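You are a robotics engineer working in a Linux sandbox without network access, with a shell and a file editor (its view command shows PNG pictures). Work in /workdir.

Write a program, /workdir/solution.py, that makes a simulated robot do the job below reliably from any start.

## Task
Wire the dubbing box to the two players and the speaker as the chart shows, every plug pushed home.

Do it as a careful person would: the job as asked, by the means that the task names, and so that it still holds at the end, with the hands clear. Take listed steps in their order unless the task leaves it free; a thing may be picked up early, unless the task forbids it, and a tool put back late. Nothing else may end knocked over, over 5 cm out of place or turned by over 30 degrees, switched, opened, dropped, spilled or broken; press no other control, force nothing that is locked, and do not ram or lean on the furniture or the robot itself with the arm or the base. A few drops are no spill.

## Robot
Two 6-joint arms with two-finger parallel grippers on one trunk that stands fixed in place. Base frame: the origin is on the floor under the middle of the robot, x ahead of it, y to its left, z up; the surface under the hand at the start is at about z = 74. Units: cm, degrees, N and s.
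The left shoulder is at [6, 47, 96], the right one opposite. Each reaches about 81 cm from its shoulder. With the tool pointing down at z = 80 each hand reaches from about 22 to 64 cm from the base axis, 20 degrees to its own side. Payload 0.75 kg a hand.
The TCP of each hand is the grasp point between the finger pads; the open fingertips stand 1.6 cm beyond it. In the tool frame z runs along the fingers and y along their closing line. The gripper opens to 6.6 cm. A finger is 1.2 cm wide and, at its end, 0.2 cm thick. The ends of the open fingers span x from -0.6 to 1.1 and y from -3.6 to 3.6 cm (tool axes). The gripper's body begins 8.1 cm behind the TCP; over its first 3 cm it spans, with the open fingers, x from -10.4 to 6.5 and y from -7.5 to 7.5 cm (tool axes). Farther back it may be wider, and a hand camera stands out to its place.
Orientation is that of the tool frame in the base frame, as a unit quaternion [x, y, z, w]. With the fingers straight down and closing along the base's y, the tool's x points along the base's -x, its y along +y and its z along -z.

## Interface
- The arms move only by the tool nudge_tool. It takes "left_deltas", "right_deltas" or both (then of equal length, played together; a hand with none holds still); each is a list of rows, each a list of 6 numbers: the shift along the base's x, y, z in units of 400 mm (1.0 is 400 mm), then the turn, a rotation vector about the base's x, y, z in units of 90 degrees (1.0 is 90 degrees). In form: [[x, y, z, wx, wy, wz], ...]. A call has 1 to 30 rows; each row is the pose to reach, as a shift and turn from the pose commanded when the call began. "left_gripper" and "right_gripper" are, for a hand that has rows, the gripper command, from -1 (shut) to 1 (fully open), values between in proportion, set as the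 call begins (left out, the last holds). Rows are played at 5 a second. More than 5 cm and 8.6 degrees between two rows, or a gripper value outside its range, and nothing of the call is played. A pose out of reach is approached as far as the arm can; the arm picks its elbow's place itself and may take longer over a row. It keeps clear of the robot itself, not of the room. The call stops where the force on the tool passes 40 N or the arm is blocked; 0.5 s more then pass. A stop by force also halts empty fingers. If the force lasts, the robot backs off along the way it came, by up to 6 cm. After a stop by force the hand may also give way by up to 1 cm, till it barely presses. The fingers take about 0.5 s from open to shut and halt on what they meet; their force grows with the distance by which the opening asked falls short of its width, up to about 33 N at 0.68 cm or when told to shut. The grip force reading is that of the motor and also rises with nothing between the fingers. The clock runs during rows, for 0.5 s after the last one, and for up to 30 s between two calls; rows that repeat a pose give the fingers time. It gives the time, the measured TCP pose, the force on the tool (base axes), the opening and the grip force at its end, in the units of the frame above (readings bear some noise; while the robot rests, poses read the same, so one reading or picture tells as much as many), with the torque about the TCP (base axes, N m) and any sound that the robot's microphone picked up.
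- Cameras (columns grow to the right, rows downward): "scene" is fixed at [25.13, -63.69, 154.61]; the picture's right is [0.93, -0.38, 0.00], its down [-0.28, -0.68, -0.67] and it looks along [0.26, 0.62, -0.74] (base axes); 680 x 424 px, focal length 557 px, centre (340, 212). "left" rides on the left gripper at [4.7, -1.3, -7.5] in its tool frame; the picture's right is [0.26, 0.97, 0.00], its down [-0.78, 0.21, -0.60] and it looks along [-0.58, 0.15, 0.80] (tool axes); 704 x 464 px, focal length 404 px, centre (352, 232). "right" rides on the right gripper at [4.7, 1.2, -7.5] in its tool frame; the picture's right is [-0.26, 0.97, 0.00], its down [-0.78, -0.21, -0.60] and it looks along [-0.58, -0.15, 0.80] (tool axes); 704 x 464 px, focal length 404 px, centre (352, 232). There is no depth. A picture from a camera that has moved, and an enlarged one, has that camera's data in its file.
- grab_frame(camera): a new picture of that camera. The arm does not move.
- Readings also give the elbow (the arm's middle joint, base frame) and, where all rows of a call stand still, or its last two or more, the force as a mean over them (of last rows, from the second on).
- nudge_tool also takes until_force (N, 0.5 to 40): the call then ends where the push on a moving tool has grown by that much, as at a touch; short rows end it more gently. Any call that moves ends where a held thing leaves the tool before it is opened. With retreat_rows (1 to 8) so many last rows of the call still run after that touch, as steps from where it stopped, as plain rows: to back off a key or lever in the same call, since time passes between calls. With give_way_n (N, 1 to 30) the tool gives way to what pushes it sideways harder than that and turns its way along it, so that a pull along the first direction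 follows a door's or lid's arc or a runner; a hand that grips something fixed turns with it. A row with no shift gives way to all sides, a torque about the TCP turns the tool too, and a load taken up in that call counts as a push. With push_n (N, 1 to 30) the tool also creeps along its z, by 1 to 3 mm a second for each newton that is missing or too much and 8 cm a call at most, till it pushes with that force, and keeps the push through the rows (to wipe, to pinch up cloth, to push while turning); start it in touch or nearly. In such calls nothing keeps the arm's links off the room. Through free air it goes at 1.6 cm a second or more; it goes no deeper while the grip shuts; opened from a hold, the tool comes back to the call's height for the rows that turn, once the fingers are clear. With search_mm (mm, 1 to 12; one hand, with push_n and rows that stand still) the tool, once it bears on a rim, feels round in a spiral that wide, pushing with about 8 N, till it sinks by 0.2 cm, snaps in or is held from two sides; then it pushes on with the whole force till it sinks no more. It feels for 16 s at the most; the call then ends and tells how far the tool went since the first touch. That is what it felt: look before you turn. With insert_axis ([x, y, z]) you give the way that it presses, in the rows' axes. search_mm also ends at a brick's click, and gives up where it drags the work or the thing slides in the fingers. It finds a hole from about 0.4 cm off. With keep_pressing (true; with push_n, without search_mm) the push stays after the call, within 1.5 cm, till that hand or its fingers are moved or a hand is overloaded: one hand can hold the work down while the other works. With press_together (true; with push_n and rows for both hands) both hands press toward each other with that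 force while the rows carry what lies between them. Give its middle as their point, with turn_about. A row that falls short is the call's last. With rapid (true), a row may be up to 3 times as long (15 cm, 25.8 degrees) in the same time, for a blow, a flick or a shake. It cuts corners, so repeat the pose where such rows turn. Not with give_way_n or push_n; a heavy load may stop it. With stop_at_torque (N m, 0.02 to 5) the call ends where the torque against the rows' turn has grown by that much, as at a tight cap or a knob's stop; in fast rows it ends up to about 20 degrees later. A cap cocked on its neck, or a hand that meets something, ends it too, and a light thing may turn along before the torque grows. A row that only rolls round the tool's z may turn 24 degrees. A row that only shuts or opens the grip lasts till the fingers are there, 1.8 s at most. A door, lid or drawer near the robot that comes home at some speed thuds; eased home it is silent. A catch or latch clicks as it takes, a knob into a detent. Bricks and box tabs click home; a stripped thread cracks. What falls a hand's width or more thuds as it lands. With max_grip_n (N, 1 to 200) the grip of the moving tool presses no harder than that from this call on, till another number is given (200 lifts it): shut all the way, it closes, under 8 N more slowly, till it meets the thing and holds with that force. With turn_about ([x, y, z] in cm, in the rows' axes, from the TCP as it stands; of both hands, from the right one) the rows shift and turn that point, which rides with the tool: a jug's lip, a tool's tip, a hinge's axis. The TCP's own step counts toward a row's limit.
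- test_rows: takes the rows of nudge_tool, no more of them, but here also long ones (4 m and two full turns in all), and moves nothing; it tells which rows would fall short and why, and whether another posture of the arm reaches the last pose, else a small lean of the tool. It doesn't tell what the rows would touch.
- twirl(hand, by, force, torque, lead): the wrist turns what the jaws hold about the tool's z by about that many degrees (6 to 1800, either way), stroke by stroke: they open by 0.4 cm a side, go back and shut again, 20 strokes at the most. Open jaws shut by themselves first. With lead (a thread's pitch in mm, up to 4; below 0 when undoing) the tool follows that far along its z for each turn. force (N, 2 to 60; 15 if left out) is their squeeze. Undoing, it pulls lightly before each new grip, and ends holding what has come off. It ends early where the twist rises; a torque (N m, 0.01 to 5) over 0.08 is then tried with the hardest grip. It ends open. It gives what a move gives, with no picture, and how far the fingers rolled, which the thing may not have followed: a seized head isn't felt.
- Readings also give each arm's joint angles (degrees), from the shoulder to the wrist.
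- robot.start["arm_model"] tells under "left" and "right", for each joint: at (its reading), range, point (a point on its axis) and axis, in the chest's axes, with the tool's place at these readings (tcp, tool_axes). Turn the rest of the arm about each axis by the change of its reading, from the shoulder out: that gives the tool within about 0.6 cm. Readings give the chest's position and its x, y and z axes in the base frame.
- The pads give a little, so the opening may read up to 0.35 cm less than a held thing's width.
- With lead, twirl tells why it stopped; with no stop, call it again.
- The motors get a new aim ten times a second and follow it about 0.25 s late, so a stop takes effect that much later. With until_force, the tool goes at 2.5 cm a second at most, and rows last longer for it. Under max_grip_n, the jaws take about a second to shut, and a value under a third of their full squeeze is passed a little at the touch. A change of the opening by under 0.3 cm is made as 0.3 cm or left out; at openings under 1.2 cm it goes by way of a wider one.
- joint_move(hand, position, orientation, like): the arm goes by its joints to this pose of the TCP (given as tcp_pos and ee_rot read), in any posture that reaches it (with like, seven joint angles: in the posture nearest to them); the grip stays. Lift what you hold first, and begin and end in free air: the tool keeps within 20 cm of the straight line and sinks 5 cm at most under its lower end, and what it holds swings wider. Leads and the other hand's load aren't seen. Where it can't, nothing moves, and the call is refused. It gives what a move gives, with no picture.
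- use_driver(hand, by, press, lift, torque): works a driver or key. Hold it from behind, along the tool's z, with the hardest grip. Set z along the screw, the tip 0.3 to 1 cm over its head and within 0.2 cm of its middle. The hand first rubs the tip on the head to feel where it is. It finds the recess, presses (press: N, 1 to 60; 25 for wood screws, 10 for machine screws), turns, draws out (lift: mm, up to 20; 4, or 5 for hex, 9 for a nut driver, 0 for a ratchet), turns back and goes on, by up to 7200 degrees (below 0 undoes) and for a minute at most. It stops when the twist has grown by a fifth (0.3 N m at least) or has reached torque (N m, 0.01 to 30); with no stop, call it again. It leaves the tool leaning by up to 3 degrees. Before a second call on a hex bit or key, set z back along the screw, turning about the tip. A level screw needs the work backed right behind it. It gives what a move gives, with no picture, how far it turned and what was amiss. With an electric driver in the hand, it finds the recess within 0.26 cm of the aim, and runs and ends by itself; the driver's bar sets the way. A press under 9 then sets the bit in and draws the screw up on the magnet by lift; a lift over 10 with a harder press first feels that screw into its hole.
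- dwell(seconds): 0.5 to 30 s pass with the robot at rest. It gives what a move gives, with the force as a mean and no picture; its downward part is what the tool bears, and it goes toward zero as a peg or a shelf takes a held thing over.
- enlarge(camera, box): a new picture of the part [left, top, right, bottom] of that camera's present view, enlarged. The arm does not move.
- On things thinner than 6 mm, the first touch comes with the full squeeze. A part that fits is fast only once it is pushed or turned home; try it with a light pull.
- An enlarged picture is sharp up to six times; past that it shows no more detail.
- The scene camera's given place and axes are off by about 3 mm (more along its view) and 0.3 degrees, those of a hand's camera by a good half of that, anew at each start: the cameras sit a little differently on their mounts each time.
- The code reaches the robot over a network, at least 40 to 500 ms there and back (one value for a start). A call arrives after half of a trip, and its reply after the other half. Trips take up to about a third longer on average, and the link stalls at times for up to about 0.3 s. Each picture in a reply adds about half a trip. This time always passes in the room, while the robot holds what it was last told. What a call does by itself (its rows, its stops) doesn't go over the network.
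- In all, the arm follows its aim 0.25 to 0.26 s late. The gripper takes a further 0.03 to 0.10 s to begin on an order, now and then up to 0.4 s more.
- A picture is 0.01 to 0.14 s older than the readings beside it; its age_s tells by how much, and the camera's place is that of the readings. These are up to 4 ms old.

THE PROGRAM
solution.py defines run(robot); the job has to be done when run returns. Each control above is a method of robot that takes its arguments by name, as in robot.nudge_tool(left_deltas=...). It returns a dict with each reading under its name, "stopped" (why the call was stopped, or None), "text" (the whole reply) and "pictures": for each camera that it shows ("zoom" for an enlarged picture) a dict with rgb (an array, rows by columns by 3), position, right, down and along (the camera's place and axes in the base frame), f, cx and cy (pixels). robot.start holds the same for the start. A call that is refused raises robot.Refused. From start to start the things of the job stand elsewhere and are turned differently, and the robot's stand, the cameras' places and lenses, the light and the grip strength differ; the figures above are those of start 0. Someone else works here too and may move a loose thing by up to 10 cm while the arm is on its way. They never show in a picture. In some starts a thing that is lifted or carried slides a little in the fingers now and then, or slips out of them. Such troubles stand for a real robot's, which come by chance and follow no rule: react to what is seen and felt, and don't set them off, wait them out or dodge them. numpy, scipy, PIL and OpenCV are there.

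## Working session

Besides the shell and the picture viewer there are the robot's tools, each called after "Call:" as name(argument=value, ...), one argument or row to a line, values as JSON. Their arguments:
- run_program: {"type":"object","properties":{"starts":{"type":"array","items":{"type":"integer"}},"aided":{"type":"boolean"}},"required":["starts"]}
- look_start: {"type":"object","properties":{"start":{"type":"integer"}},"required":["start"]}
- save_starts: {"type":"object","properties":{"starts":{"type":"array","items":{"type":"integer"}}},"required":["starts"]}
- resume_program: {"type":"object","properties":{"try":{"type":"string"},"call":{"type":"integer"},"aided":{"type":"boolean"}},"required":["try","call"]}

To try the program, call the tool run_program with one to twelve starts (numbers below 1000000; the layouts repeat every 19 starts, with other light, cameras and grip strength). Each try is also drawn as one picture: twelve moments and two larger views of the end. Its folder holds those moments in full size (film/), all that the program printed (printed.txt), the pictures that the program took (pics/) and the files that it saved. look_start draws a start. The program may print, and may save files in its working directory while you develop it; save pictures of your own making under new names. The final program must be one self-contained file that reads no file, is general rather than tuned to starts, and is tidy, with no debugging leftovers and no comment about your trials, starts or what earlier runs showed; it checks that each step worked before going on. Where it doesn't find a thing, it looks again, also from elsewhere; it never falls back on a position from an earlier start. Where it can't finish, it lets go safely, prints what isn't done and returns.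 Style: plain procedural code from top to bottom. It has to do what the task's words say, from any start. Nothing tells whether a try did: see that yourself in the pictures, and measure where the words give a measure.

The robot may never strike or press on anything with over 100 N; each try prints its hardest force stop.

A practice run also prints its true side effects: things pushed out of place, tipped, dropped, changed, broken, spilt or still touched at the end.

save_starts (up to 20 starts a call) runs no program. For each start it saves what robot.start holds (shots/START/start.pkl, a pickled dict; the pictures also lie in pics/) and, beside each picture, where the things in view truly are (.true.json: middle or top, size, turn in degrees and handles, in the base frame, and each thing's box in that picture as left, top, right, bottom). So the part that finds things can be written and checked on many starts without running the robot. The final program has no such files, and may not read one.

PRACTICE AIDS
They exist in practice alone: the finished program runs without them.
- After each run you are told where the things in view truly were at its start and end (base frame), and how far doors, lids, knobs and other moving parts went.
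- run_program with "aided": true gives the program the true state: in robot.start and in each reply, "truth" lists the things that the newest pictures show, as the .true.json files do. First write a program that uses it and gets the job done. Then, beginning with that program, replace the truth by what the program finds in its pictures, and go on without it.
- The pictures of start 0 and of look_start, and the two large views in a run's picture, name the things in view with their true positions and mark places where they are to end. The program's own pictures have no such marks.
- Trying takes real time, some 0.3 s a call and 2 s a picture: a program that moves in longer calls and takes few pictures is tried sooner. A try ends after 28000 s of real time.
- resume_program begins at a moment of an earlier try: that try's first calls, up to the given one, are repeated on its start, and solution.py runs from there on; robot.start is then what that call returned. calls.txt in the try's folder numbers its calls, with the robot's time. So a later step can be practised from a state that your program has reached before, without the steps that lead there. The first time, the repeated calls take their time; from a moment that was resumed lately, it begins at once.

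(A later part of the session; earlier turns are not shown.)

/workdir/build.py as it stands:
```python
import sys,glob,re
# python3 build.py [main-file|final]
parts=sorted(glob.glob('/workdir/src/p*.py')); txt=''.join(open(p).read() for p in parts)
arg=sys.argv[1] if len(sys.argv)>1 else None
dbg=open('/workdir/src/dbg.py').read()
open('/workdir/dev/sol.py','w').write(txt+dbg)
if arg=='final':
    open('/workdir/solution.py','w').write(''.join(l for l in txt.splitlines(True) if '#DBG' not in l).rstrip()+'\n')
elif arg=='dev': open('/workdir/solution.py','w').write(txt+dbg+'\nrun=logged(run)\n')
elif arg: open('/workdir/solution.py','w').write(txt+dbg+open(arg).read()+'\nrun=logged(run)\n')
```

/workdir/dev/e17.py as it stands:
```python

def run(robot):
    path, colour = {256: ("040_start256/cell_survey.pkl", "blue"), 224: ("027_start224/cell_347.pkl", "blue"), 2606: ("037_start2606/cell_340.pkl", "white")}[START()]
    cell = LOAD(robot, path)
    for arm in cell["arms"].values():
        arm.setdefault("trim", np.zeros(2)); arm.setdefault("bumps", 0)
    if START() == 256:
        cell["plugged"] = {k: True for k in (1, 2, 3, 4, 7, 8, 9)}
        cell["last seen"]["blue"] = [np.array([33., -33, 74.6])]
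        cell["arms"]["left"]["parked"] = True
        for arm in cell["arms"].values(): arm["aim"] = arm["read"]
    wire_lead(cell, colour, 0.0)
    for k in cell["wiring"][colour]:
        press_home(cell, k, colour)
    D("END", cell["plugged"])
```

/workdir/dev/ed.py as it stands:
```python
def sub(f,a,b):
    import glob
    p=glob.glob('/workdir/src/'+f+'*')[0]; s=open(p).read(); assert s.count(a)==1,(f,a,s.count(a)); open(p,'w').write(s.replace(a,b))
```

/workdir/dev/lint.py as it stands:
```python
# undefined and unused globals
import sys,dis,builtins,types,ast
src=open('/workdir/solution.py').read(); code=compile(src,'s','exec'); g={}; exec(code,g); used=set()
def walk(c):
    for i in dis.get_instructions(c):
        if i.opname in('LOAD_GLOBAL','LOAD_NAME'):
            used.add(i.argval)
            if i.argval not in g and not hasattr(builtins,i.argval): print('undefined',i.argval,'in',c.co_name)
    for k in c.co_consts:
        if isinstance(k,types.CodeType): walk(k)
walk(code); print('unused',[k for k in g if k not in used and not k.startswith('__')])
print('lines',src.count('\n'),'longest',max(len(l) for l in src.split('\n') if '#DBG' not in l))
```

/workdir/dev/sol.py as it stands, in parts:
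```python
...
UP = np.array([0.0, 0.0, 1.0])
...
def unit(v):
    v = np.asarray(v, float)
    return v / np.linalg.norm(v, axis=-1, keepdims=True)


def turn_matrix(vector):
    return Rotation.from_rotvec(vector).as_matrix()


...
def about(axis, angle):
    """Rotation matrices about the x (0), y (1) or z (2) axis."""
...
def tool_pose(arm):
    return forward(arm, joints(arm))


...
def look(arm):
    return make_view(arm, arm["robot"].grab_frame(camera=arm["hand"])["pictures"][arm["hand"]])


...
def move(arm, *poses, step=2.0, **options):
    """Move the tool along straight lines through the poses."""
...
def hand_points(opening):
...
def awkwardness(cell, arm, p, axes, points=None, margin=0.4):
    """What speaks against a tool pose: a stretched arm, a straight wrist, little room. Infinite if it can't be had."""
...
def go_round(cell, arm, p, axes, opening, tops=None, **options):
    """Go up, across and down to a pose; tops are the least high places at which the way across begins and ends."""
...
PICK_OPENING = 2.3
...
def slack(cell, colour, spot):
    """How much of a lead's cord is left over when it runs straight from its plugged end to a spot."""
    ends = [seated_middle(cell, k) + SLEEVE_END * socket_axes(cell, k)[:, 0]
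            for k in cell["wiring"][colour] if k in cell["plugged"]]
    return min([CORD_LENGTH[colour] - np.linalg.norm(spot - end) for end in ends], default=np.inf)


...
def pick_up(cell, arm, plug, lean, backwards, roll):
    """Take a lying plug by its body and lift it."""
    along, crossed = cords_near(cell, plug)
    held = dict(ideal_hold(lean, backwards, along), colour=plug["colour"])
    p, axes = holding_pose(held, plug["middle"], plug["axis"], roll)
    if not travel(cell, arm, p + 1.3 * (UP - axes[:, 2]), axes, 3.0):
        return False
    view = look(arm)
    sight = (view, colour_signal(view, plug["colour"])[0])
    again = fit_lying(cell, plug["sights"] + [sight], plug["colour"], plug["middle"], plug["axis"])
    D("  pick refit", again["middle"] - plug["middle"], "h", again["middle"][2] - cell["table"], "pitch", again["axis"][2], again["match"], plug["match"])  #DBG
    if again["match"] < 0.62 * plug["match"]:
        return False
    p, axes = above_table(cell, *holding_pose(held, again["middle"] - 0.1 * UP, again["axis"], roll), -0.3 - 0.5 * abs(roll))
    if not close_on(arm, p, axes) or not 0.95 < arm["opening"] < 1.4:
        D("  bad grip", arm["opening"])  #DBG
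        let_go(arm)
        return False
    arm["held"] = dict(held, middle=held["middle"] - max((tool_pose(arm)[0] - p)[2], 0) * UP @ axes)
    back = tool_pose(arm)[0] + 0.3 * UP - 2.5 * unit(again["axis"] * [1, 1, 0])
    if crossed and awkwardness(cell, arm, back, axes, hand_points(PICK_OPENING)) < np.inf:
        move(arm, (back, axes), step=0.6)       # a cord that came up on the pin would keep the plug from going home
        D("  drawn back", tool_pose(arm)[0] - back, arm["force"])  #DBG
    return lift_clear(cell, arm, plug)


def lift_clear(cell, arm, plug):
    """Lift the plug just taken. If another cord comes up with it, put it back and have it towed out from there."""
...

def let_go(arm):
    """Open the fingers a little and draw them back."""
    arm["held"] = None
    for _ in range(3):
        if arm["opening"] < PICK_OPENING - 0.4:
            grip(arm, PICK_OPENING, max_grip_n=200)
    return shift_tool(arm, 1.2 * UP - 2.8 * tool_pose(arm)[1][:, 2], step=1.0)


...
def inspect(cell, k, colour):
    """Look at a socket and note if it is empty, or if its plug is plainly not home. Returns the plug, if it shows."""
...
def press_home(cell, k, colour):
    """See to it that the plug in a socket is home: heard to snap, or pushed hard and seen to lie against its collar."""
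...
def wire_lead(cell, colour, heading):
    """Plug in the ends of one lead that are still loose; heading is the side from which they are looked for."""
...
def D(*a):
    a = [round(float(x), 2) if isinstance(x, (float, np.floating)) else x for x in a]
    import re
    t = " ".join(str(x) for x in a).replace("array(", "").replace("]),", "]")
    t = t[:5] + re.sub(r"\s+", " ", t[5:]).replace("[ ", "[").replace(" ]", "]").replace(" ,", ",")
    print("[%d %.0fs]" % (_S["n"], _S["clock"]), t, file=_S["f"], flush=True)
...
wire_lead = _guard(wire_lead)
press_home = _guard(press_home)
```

```bash
cd /workdir; grep -v "hover\|trim\|enter\|   push" runs/042_start256/dbg.txt | cut -c1-170 | head -50; ls runs/042_start256/pics/*.png | xargs -n1 basename | sort -n | tr '\n' ' '
```

```text
[3 781s]  found blue 1 [([37.8, -29.5, 74.8] 34, 0.83)] 
[5 784s]   close 0.0 [([37.75, -29.52, 74.81] 34, 0.83)] 
[5 784s]  PLAN blue right direct video LEFT [25. 0. 14.] 6.53
[5 784s]   clutter [0. 0. 0. 0.] pin [0.46 0.43]
[7 789s]   pick refit [0.13 0.05 -0.24] h 0.49 pitch 0.14 0.67 0.72
[11 796s]   down [-0.12 -0.15 -0.22] 0.21 [-9. -6.3 18.7]
[13 800s]   drawn back [0.17 0.1 0.16] [5. 2.7 -5.]
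[15 802s]   held [0.33 0.09 1.] lean 28.41 skew 0.01 match 0.8 open 1.15
[15 802s]   stray [0. 0. 0. 0.05 0.02 0.]
[15 802s]   carry [37. -32. 107.] [35. -52. 100.] [49. -53. 81.]
[20 814s]   held [0.43 0.09 1.22] lean 38.67 skew 0.02 match 0.64 open 1.15
[21 814s]   collar video LEFT [-0.07 0.02 -0.01] 1.0 roll 20.0 cost 1.23 [-18. 39. 106. 69. 25. -69.]
[48 856s]   HOME right blue 10 0 False [1.23 -0.01 -0.04]
[52 864s]   inspect video LEFT False empty [] gap 0.23 match 0.88 rim 0.71 [0.01 0.04 -0.37] [1. -0.02 0.06]
[54 867s]   above 0.25 0.86 0.71 20.0 0.4
[56 872s]   down [-0.09 -0.15 -0.13] 0.09 [1. -1. 3.8]
[57 873s]   sleeve r [0. -0.17 -0.06] 0.0 0.25
[57 873s]   pressed False 0.0
[61 879s]   inspect video LEFT False empty [] gap 0.23 match 0.88 rim 0.7 [-0. 0.03 -0.37] [1. -0.02 0.06]
[63 883s]   above 0.25 0.86 0.7 20.0 0.4
[65 887s]   down [0.01 -0.21 -0.21] 0.11 [0.7 -1.7 4.]
[66 889s]   sleeve r [0.06 -0.2 -0.19] 0.0 0.25
[66 889s]   pressed False 0.0
[70 895s]   inspect video LEFT False empty [] gap 0.23 match 0.88 rim 0.71 [0. 0. -0.37] [1. -0.01 0.07]
[72 899s]   above 0.25 0.84 0.71 20.0 0.4
[74 903s]   down [-0.07 -0.08 -0.18] 0.16 [0.4 -1.5 3.4]
[75 905s]   sleeve r [0.03 -0.02 -0.07] 0.0 0.25
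[75 905s]   pressed False 0.0
[79 911s]   inspect video LEFT False empty [] gap 0.25 match 0.88 rim 0.71 [-0.03 0.02 -0.35] [1. -0.01 0.06]
[81 915s]   above 0.28 0.86 0.72 20.0 0.4
[83 919s]   down [0.21 -0.1 -0.05] -0.07 [-1. -1. 3.5]
[84 920s]   sleeve r [0.18 -0.13 -0.02] 0.29 0.28
[84 920s]   pressed False 0.29
[88 927s]   inspect video LEFT False empty [] gap 0.23 match 0.88 rim 0.71 [-0.01 0. -0.37] [1. -0.01 0.06]
[90 930s]   above 0.25 0.86 0.74 20.0 0.4
[92 935s]   down [-0.03 -0.04 -0.02] 0.01 [1.6 -0.9 3.4]
[93 936s]   sleeve r [0.05 -0.09 0.05] 0.25 0.25
[93 936s]   pressed False 0.25
[97 942s]   inspect video LEFT False empty [] gap 0.25 match 0.85 rim 0.71 [-0.03 0.03 -0.34] [1. -0.02 0.06]
[99 946s]   above 0.28 0.89 0.74 20.0 0.4
[101 950s]   down [-0.26 -0.04 -0.12] 0.19 [-1.7 0.1 3.4]
[102 952s]   sleeve r [-0.28 -0.13 -0.14] 0.23 0.28
[102 952s]   pressed False 0.23
[106 958s]   inspect video LEFT False empty [] gap 0.28 match 0.88 rim 0.69 [-0.01 0. -0.39] [1. -0.01 0.07]
[108 962s]   above 0.25 0.85 0.74 20.0 0.4
[110 966s]   down [-0.01 -0.15 -0.06] 0.01 [1. -1.8 4.2]
[111 968s]   sleeve r [0.04 -0.14 -0.02] 0.25 0.25
[111 968s]   pressed False 0.25
[115 974s]   inspect video LEFT False empty [] gap 0.25 match 0.88 rim 0.7 [-0.01 0.03 -0.38] [1. -0.01 0.06]
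[117 978s]   above 0.35 0.89 0.75 20.0 0.4
460_right.png 463_right.png 465_right.png 467_right.png 476_zoom.png 481_zoom.png 482_zoom.png 514_right.png 516_right.png 523_right.png 525_right.png 533_right.png 535_right.png 542_right.png 544_right.png 551_right.png 553_right.png 561_right.png 563_right.png 570_right.png 572_right.png 579_right.png 581_right.png 598_right.png 
```

```bash
cd /workdir && python3 - <<'E'
import cv2,numpy as np
d='runs/042_start256/pics/'
T=[]
for n in ('465_right','467_right','476_zoom','481_zoom','514_right','598_right'):
    im=cv2.resize(cv2.imread(d+n+'.png'),(528,348)); cv2.putText(im,n,(3,14),0,0.5,(0,255,255),1); T.append(im)
cv2.imwrite('view/m.png',np.vstack([np.hstack(T[:3]),np.hstack(T[3:6])]))
E
tail -22 runs/042_start256/dbg.txt | cut -c1-150
```

```text
[106 958s]   inspect video LEFT False empty [] gap 0.28 match 0.88 rim 0.69 [-0.01 0. -0.39] [1. -0.01 0.07]
[108 962s]   above 0.25 0.85 0.74 20.0 0.4
[110 966s]   down [-0.01 -0.15 -0.06] 0.01 [1. -1.8 4.2]
[111 968s]   sleeve r [0.04 -0.14 -0.02] 0.25 0.25
[111 968s]   pressed False 0.25
[115 974s]   inspect video LEFT False empty [] gap 0.25 match 0.88 rim 0.7 [-0.01 0.03 -0.38] [1. -0.01 0.06]
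[117 978s]   above 0.35 0.89 0.75 20.0 0.4
[119 982s]   down [0.02 -0.01 -0.] -0.01 [1.4 -1.4 2.8]
[120 984s]   sleeve r [0.08 -0.05 0.04] 0.56 0.35
[121 985s]     push 9.0 [0.03 0. -0.02] [-17.74 0.49 6.4] 0.56 [0. 0.] [0. -0. 0.]
[122 987s]     push 12.0 [0.04 0. -0.03] [-22.26 1.43 4.6] 0.56 [-0.03 0.17] [0. 0. -0.]
[123 988s]     push 15.0 [0.05 0. -0.03] [-24.98 -0.46 4.4] 0.56 [-0.05 0.44] [0. 0. -0.]
[124 990s]     push 18.0 [0.05 0.02 -0.05] [-30.23 0.71 5.8] 0.56 [-0.08 0.71] [1. 0. -1.]
[125 991s]     push 21.0 [0.07 0.04 -0.06] [-31.69 1.17 3.7] 0.56 [-0.26 1.14] [1. 0. -1.]
[126 992s]     push 24.0 [0.15 0.1 -0.01] [-31.61 2.38 5.1] 0.56 [-0.54 1.58] [1. 0. -1.]
[127 994s]     push 27.0 [0.21 0.11 -0.02] [-31.02 0.53 4.3] 0.56 [-1.32 1.64] [2. 1. -2.]
[128 996s]    !! right ['stopped in row 3 (right hand): the force on the tool passed its limit at 40 N (the readings are from after the stop); the com
[128 996s]    !! limp [0.05 -0.71 -3.33 2.75 -2.42 0.03] [-0.6 0.5 -0.4] stopped in row 3 (right hand): the force on the tool passed its limit at 40 N
[128 996s]     push 30.0 [0.22 0.1 -0.] [-0.65 0.44 -0.4] 0.56 [-2.23 1.8] [2. 1. -2.]
[129 997s]   pressed False 0.56
[133 1004s]   inspect port 5 True empty [] gap 0.03 match 1.0 rim 0.99 [0.18 -0.03 -0.21] [1. 0. 0.02]
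[133 1004s] END {1: True, 2: True, 3: True, 4: True, 7: True, 8: True, 9: True, 10: False}
```

View /workdir/view/m.png

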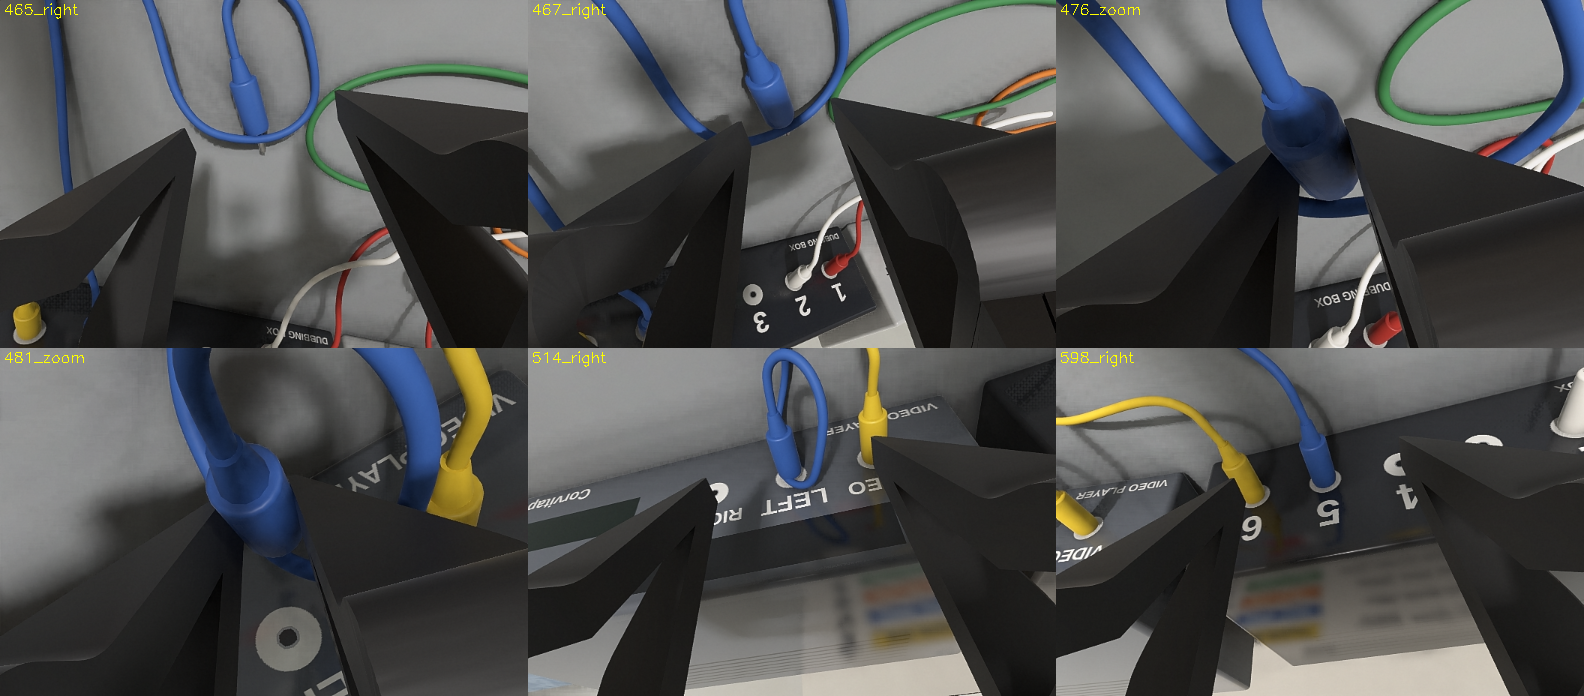

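```bash
cd /workdir && python3 - <<'E'
import sys; sys.path.insert(0,'dev')
from ed import *
sub('p5_c', '''    back = tool_pose(arm)[0] + 0.3 * UP - 2.5 * unit(again["axis"] * [1, 1, 0])
    if crossed and awkwardness(cell, arm, back, axes, hand_points(PICK_OPENING)) < np.inf:
        move(arm, (back, axes), step=0.6)       # a cord that came up on the pin would keep the plug from going home
        D("  drawn back", tool_pose(arm)[0] - back, arm["force"])  #DBG
    return lift_clear(cell, arm, plug)
''', '''    lifted = lift_clear(cell, arm, plug)
    if lifted and crossed:
        tip_down(cell, arm)
    return lifted
''')
sub('p5_c', '''def let_go(arm):''', '''def tip_down(cell, arm):
    """Point the held plug downward for a cord to slide off its pin; left there, it would keep the plug from going home."""
    p, axes = tool_pose(arm)
    across, points = unit(np.cross(UP, axes @ arm["held"]["axis"])), hand_points(PICK_OPENING)
    for pitch, swing, lift in product(np.radians([70, 50]), np.radians([0, 30, -30, 60, -60]), (5, 10)):
        pose = p + lift * UP, about(2, swing) @ turn_matrix(pitch * across) @ axes
        if slack(cell, arm["held"]["colour"], pose[0]) > 5 and awkwardness(cell, arm, *pose, points, 1.0) < 3:
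            go_round(cell, arm, *pose, None)
            D("  tipped", np.degrees([pitch, swing]), lift, tool_pose(arm)[0] - pose[0])  #DBG
            look(arm)  #DBG
            return


def let_go(arm):''')
E
python3 - <<'E'
s=open('/workdir/dev/e17.py').read()
s=s.replace('''    wire_lead(cell, colour, 0.0)
    for k in cell["wiring"][colour]:
        press_home(cell, k, colour)
''','''    global push_by_sleeve
    push_by_sleeve = lambda *a: False
    wire_lead(cell, colour, 0.0)
    for k in cell["wiring"][colour]:
        inspect(cell, k, colour)
''')
open('/workdir/dev/e17.py','w').write(s)
E
python3 build.py dev/e17.py
```

```text
(no output)
```

Call:
resume_program(
  try="040_start256",
  call=408,
)

```text
start 256: the program ran to its end; ended at 870 s after 56 calls; force stops 0; side effects: none; picture: runs/043_start256/film.png
truly, at the start (base frame, cm): green lead middle [33.4, -9.0, 74.3]; green plug middle [26.3, 11.2, 74.6], turned 15.0 degrees; green plug middle [30.2, 12.2, 74.6], turned 15.0 degrees; white lead middle [35.7, -44.0, 74.3]; white plug middle [30.4, -31.1, 74.6], turned 16.0 degrees; white plug middle [34.2, -30.1, 74.6], turned 16.0 degrees; red lead middle [44.7, -49.9, 74.5]; red plug middle [42.0, -40.7, 74.8], turned 9.0 degrees; red plug middle [46.0, -40.5, 74.6], turned 2.0 degrees; yellow lead middle [38.9, -38.1, 74.7]; yellow plug middle [39.7, -28.4, 74.7], turned -14.0 degrees; yellow plug middle [43.5, -29.6, 74.6], turned -19.0 degrees; blue lead middle [44.9, 4.0, 74.3]; blue plug middle [46.6, 18.2, 74.6], turned -15.0 degrees; blue plug middle [50.4, 17.1, 74.6], turned -15.0 degrees; orange lead middle [39.6, 2.6, 74.4]
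truly, at the end (base frame, cm): green lead middle [33.5, -9.0, 74.3]; green plug middle [26.4, 11.2, 74.7], turned 16.0 degrees; green plug middle [30.2, 12.2, 74.7], turned 16.0 degrees; white lead middle [44.1, -14.3, 76.5]; white plug middle [55.0, -6.1, 78.2], turned -91.0 degrees; white plug middle [55.0, -22.5, 78.2], turned -89.0 degrees; red lead middle [46.5, -15.5, 76.1]; red plug middle [55.0, -18.5, 78.2], turned -90.0 degrees; yellow lead middle [49.0, -46.7, 76.1]; yellow plug middle [54.5, -49.0, 78.2], turned -95.0 degrees; yellow plug middle [55.0, -38.5, 78.2], turned -90.0 degrees; blue lead middle [46.3, -45.2, 76.3]; blue plug middle [54.9, -34.5, 78.2], turned 68.0 degrees; blue plug middle [53.9, -53.4, 78.2], turned 84.0 degrees; orange lead middle [38.9, 2.7, 74.3]; orange plug middle [38.7, 21.7, 74.7], turned -4.0 degrees
```

```bash
cd /workdir; grep -v "hover\|trim\|enter\|   push" runs/043_start256/dbg.txt | cut -c1-170 | head -30; ls runs/043_start256/pics/*.png | xargs -n1 basename | sort -n | tr '\n' ' '
```

```text
[3 781s]  found blue 1 [([37.8, -29.4, 74.8] 34, 0.83), ([36.2, -31., 74.6] -129, 0.61)] 
[5 784s]   close 0.0 [([37.88, -29.47, 74.56] 33, 0.79)] 
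[5 784s]  PLAN blue right direct video LEFT [25. 0. 14.] 7.28
[5 784s]   clutter [0. 0. 0. 0.] pin [0.48 0.43]
[7 789s]   pick refit [0. 0.01 -0.02] h 0.46 pitch 0.14 0.65 0.64
[10 795s]   down [-0.25 -0.23 -0.18] 0.22 [-5.9 -5.1 12.1]
[13 798s]   held [0.2 0.12 0.87] lean 28.04 skew -0.0 match 0.64 open 1.17
[13 798s]   stray [0. 0. 0. 0. 0. 0.]
[14 804s]   tipped [70. 0.] 5 [0.01 -0.18 -0.42]
[15 804s]   carry [37. -31. 107.] [35. -52. 100.] [49. -53. 80.]
[20 816s]   held [0.4 0.08 1.21] lean 44.87 skew -0.01 match 0.68 open 1.15
[21 816s]   collar video LEFT [-0.1 0.04 -0.] 1.0 roll 20.0 cost 1.17 [-17. 39. 106. 69. 25. -69.]
[42 849s]   HOME right blue 10 0 False [1.29 -0.09 -0.09]
[46 858s]   inspect video LEFT False empty [] gap 0.13 match 1.0 rim 0.94 [0.08 0. -0.35] [1. -0.01 0.05]
[48 860s]   inspect video LEFT False empty [] gap 0.13 match 1.0 rim 0.94 [0.1 -0.01 -0.37] [1. -0.01 0.05]
[50 862s]   inspect video LEFT False empty [] gap 0.13 match 1.0 rim 0.94 [0.09 0.02 -0.39] [1. -0.01 0.05]
[52 864s]   inspect video LEFT False empty [] gap 0.13 match 1.0 rim 0.94 [0.08 -0.01 -0.36] [1. -0.01 0.05]
[54 866s]   inspect video LEFT False empty [] gap 0.13 match 1.0 rim 0.94 [0.11 -0.01 -0.36] [1. -0.01 0.05]
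[56 869s]   inspect port 5 True empty [] gap 0.03 match 1.0 rim 0.99 [0.18 0. -0.21] [1. 0.01 0.02]
[56 869s] END {1: True, 2: True, 3: True, 4: True, 7: True, 8: True, 9: True, 10: False}
461_right.png 464_right.png 466_right.png 468_right.png 474_zoom.png 476_right.png 481_zoom.png 482_zoom.png 508_right.png 510_right.png 512_right.png 515_right.png 517_right.png 519_right.png 
```

```bash
cd /workdir && python3 - <<'E'
import cv2,numpy as np
d='runs/043_start256/pics/'
T=[]
for n in ('474_zoom','476_right','481_zoom','508_right'):
    im=cv2.resize(cv2.imread(d+n+'.png'),(528,348)); cv2.putText(im,n,(3,14),0,0.5,(0,255,255),1); T.append(im)
cv2.imwrite('view/m.png',np.vstack([np.hstack(T[:2]),np.hstack(T[2:])]))
E
```

```text
(no output)
```

View /workdir/view/m.png

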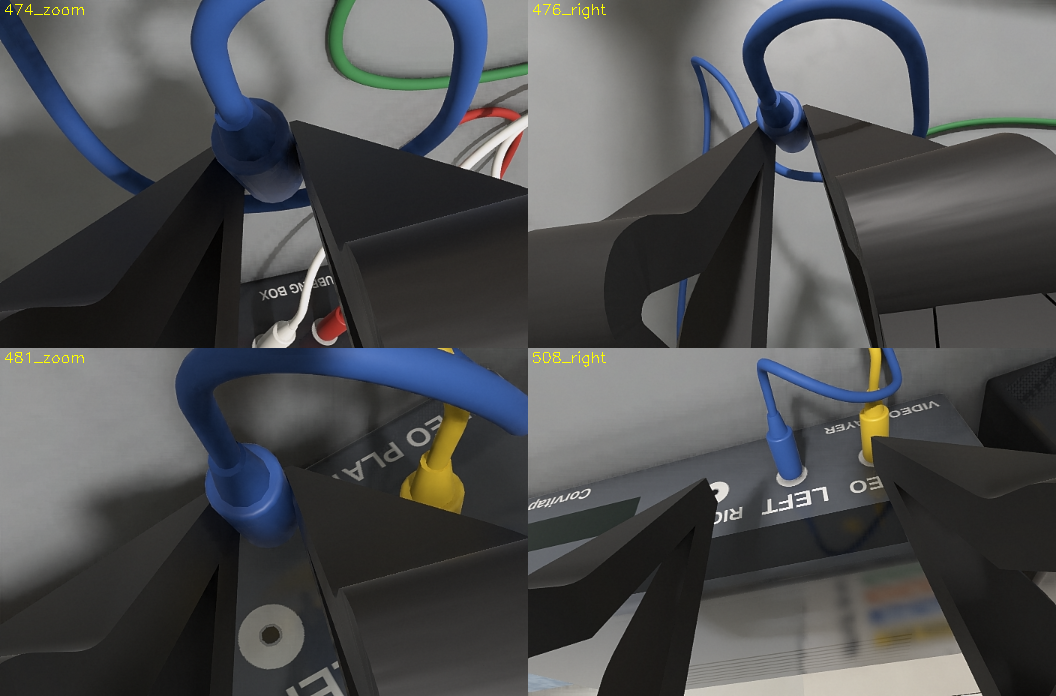

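```bash
cd /workdir && sed -i '/push_by_sleeve/d' dev/e17.py && python3 build.py dev/e17.py
```

```text
(no output)
```

Call:
resume_program(
  try="040_start256",
  call=408,
)

```text
start 256: the program ran to its end; ended at 862 s after 50 calls; force stops 0; side effects: none; picture: runs/044_start256/film.png
truly, at the start (base frame, cm): green lead middle [33.4, -9.0, 74.3]; green plug middle [26.3, 11.2, 74.6], turned 15.0 degrees; green plug middle [30.2, 12.2, 74.6], turned 15.0 degrees; white lead middle [35.7, -44.0, 74.3]; white plug middle [30.4, -31.1, 74.6], turned 16.0 degrees; white plug middle [34.2, -30.1, 74.6], turned 16.0 degrees; red lead middle [44.7, -49.9, 74.5]; red plug middle [42.0, -40.7, 74.8], turned 9.0 degrees; red plug middle [46.0, -40.5, 74.6], turned 2.0 degrees; yellow lead middle [38.9, -38.1, 74.7]; yellow plug middle [39.7, -28.4, 74.7], turned -14.0 degrees; yellow plug middle [43.5, -29.6, 74.6], turned -19.0 degrees; blue lead middle [44.9, 4.0, 74.3]; blue plug middle [46.6, 18.2, 74.6], turned -15.0 degrees; blue plug middle [50.4, 17.1, 74.6], turned -15.0 degrees; orange lead middle [39.6, 2.6, 74.4]
truly, at the end (base frame, cm): green lead middle [33.5, -9.0, 74.3]; green plug middle [26.4, 11.2, 74.7], turned 16.0 degrees; green plug middle [30.2, 12.2, 74.7], turned 16.0 degrees; white lead middle [44.1, -14.3, 76.5]; white plug middle [55.0, -6.1, 78.2], turned -91.0 degrees; white plug middle [55.0, -22.5, 78.2], turned -89.0 degrees; red lead middle [46.5, -15.5, 76.1]; red plug middle [55.0, -10.5, 78.2], turned -90.0 degrees; red plug middle [55.0, -18.5, 78.2], turned -90.0 degrees; yellow lead middle [49.1, -46.7, 76.1]; yellow plug middle [54.5, -49.0, 78.2], turned -95.0 degrees; yellow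 plug middle [55.0, -38.5, 78.2], turned -90.0 degrees; blue lead middle [46.2, -45.1, 76.3]; blue plug middle [54.9, -34.5, 78.2], turned 67.0 degrees; blue plug middle [54.1, -53.4, 78.2], turned 85.0 degrees; orange lead middle [38.9, 2.7, 74.3]
```

```bash
cd /workdir && grep "tipped\|held \|HOME\|inspect\|pressed\|END" runs/044_start256/dbg.txt | cut -c1-150; python3 build.py final && python3 dev/lint.py; grep -c DBG solution.py; rm -rf src_v10 && cp -r src src_v10 && cp solution.py src_v10/solution_final.py
```

```text
[13 798s]   held [0.21 0.12 1.43] lean 26.21 skew 0.01 match 0.84 open 1.17
[14 804s]   tipped [70. 0.] 5 [-0.02 -0.16 -0.4]
[20 816s]   held [0.28 0.08 1.52] lean 32.4 skew -0.01 match 0.88 open 1.15
[44 852s]   HOME right blue 10 0 True [1.56 -0.03 -0.06]
[48 859s]   inspect video LEFT True empty [] gap -0.02 match 1.0 rim 0.94 [0.31 0.02 -0.38] [1. -0. 0.04]
[50 862s]   inspect port 5 True empty [] gap 0.03 match 1.0 rim 0.99 [0.2 -0.01 -0.23] [1. 0.01 0.02]
[50 862s] END {1: True, 2: True, 3: True, 4: True, 7: True, 8: True, 9: True, 10: True}
unused ['run']
lines 1909 longest 143
0
```

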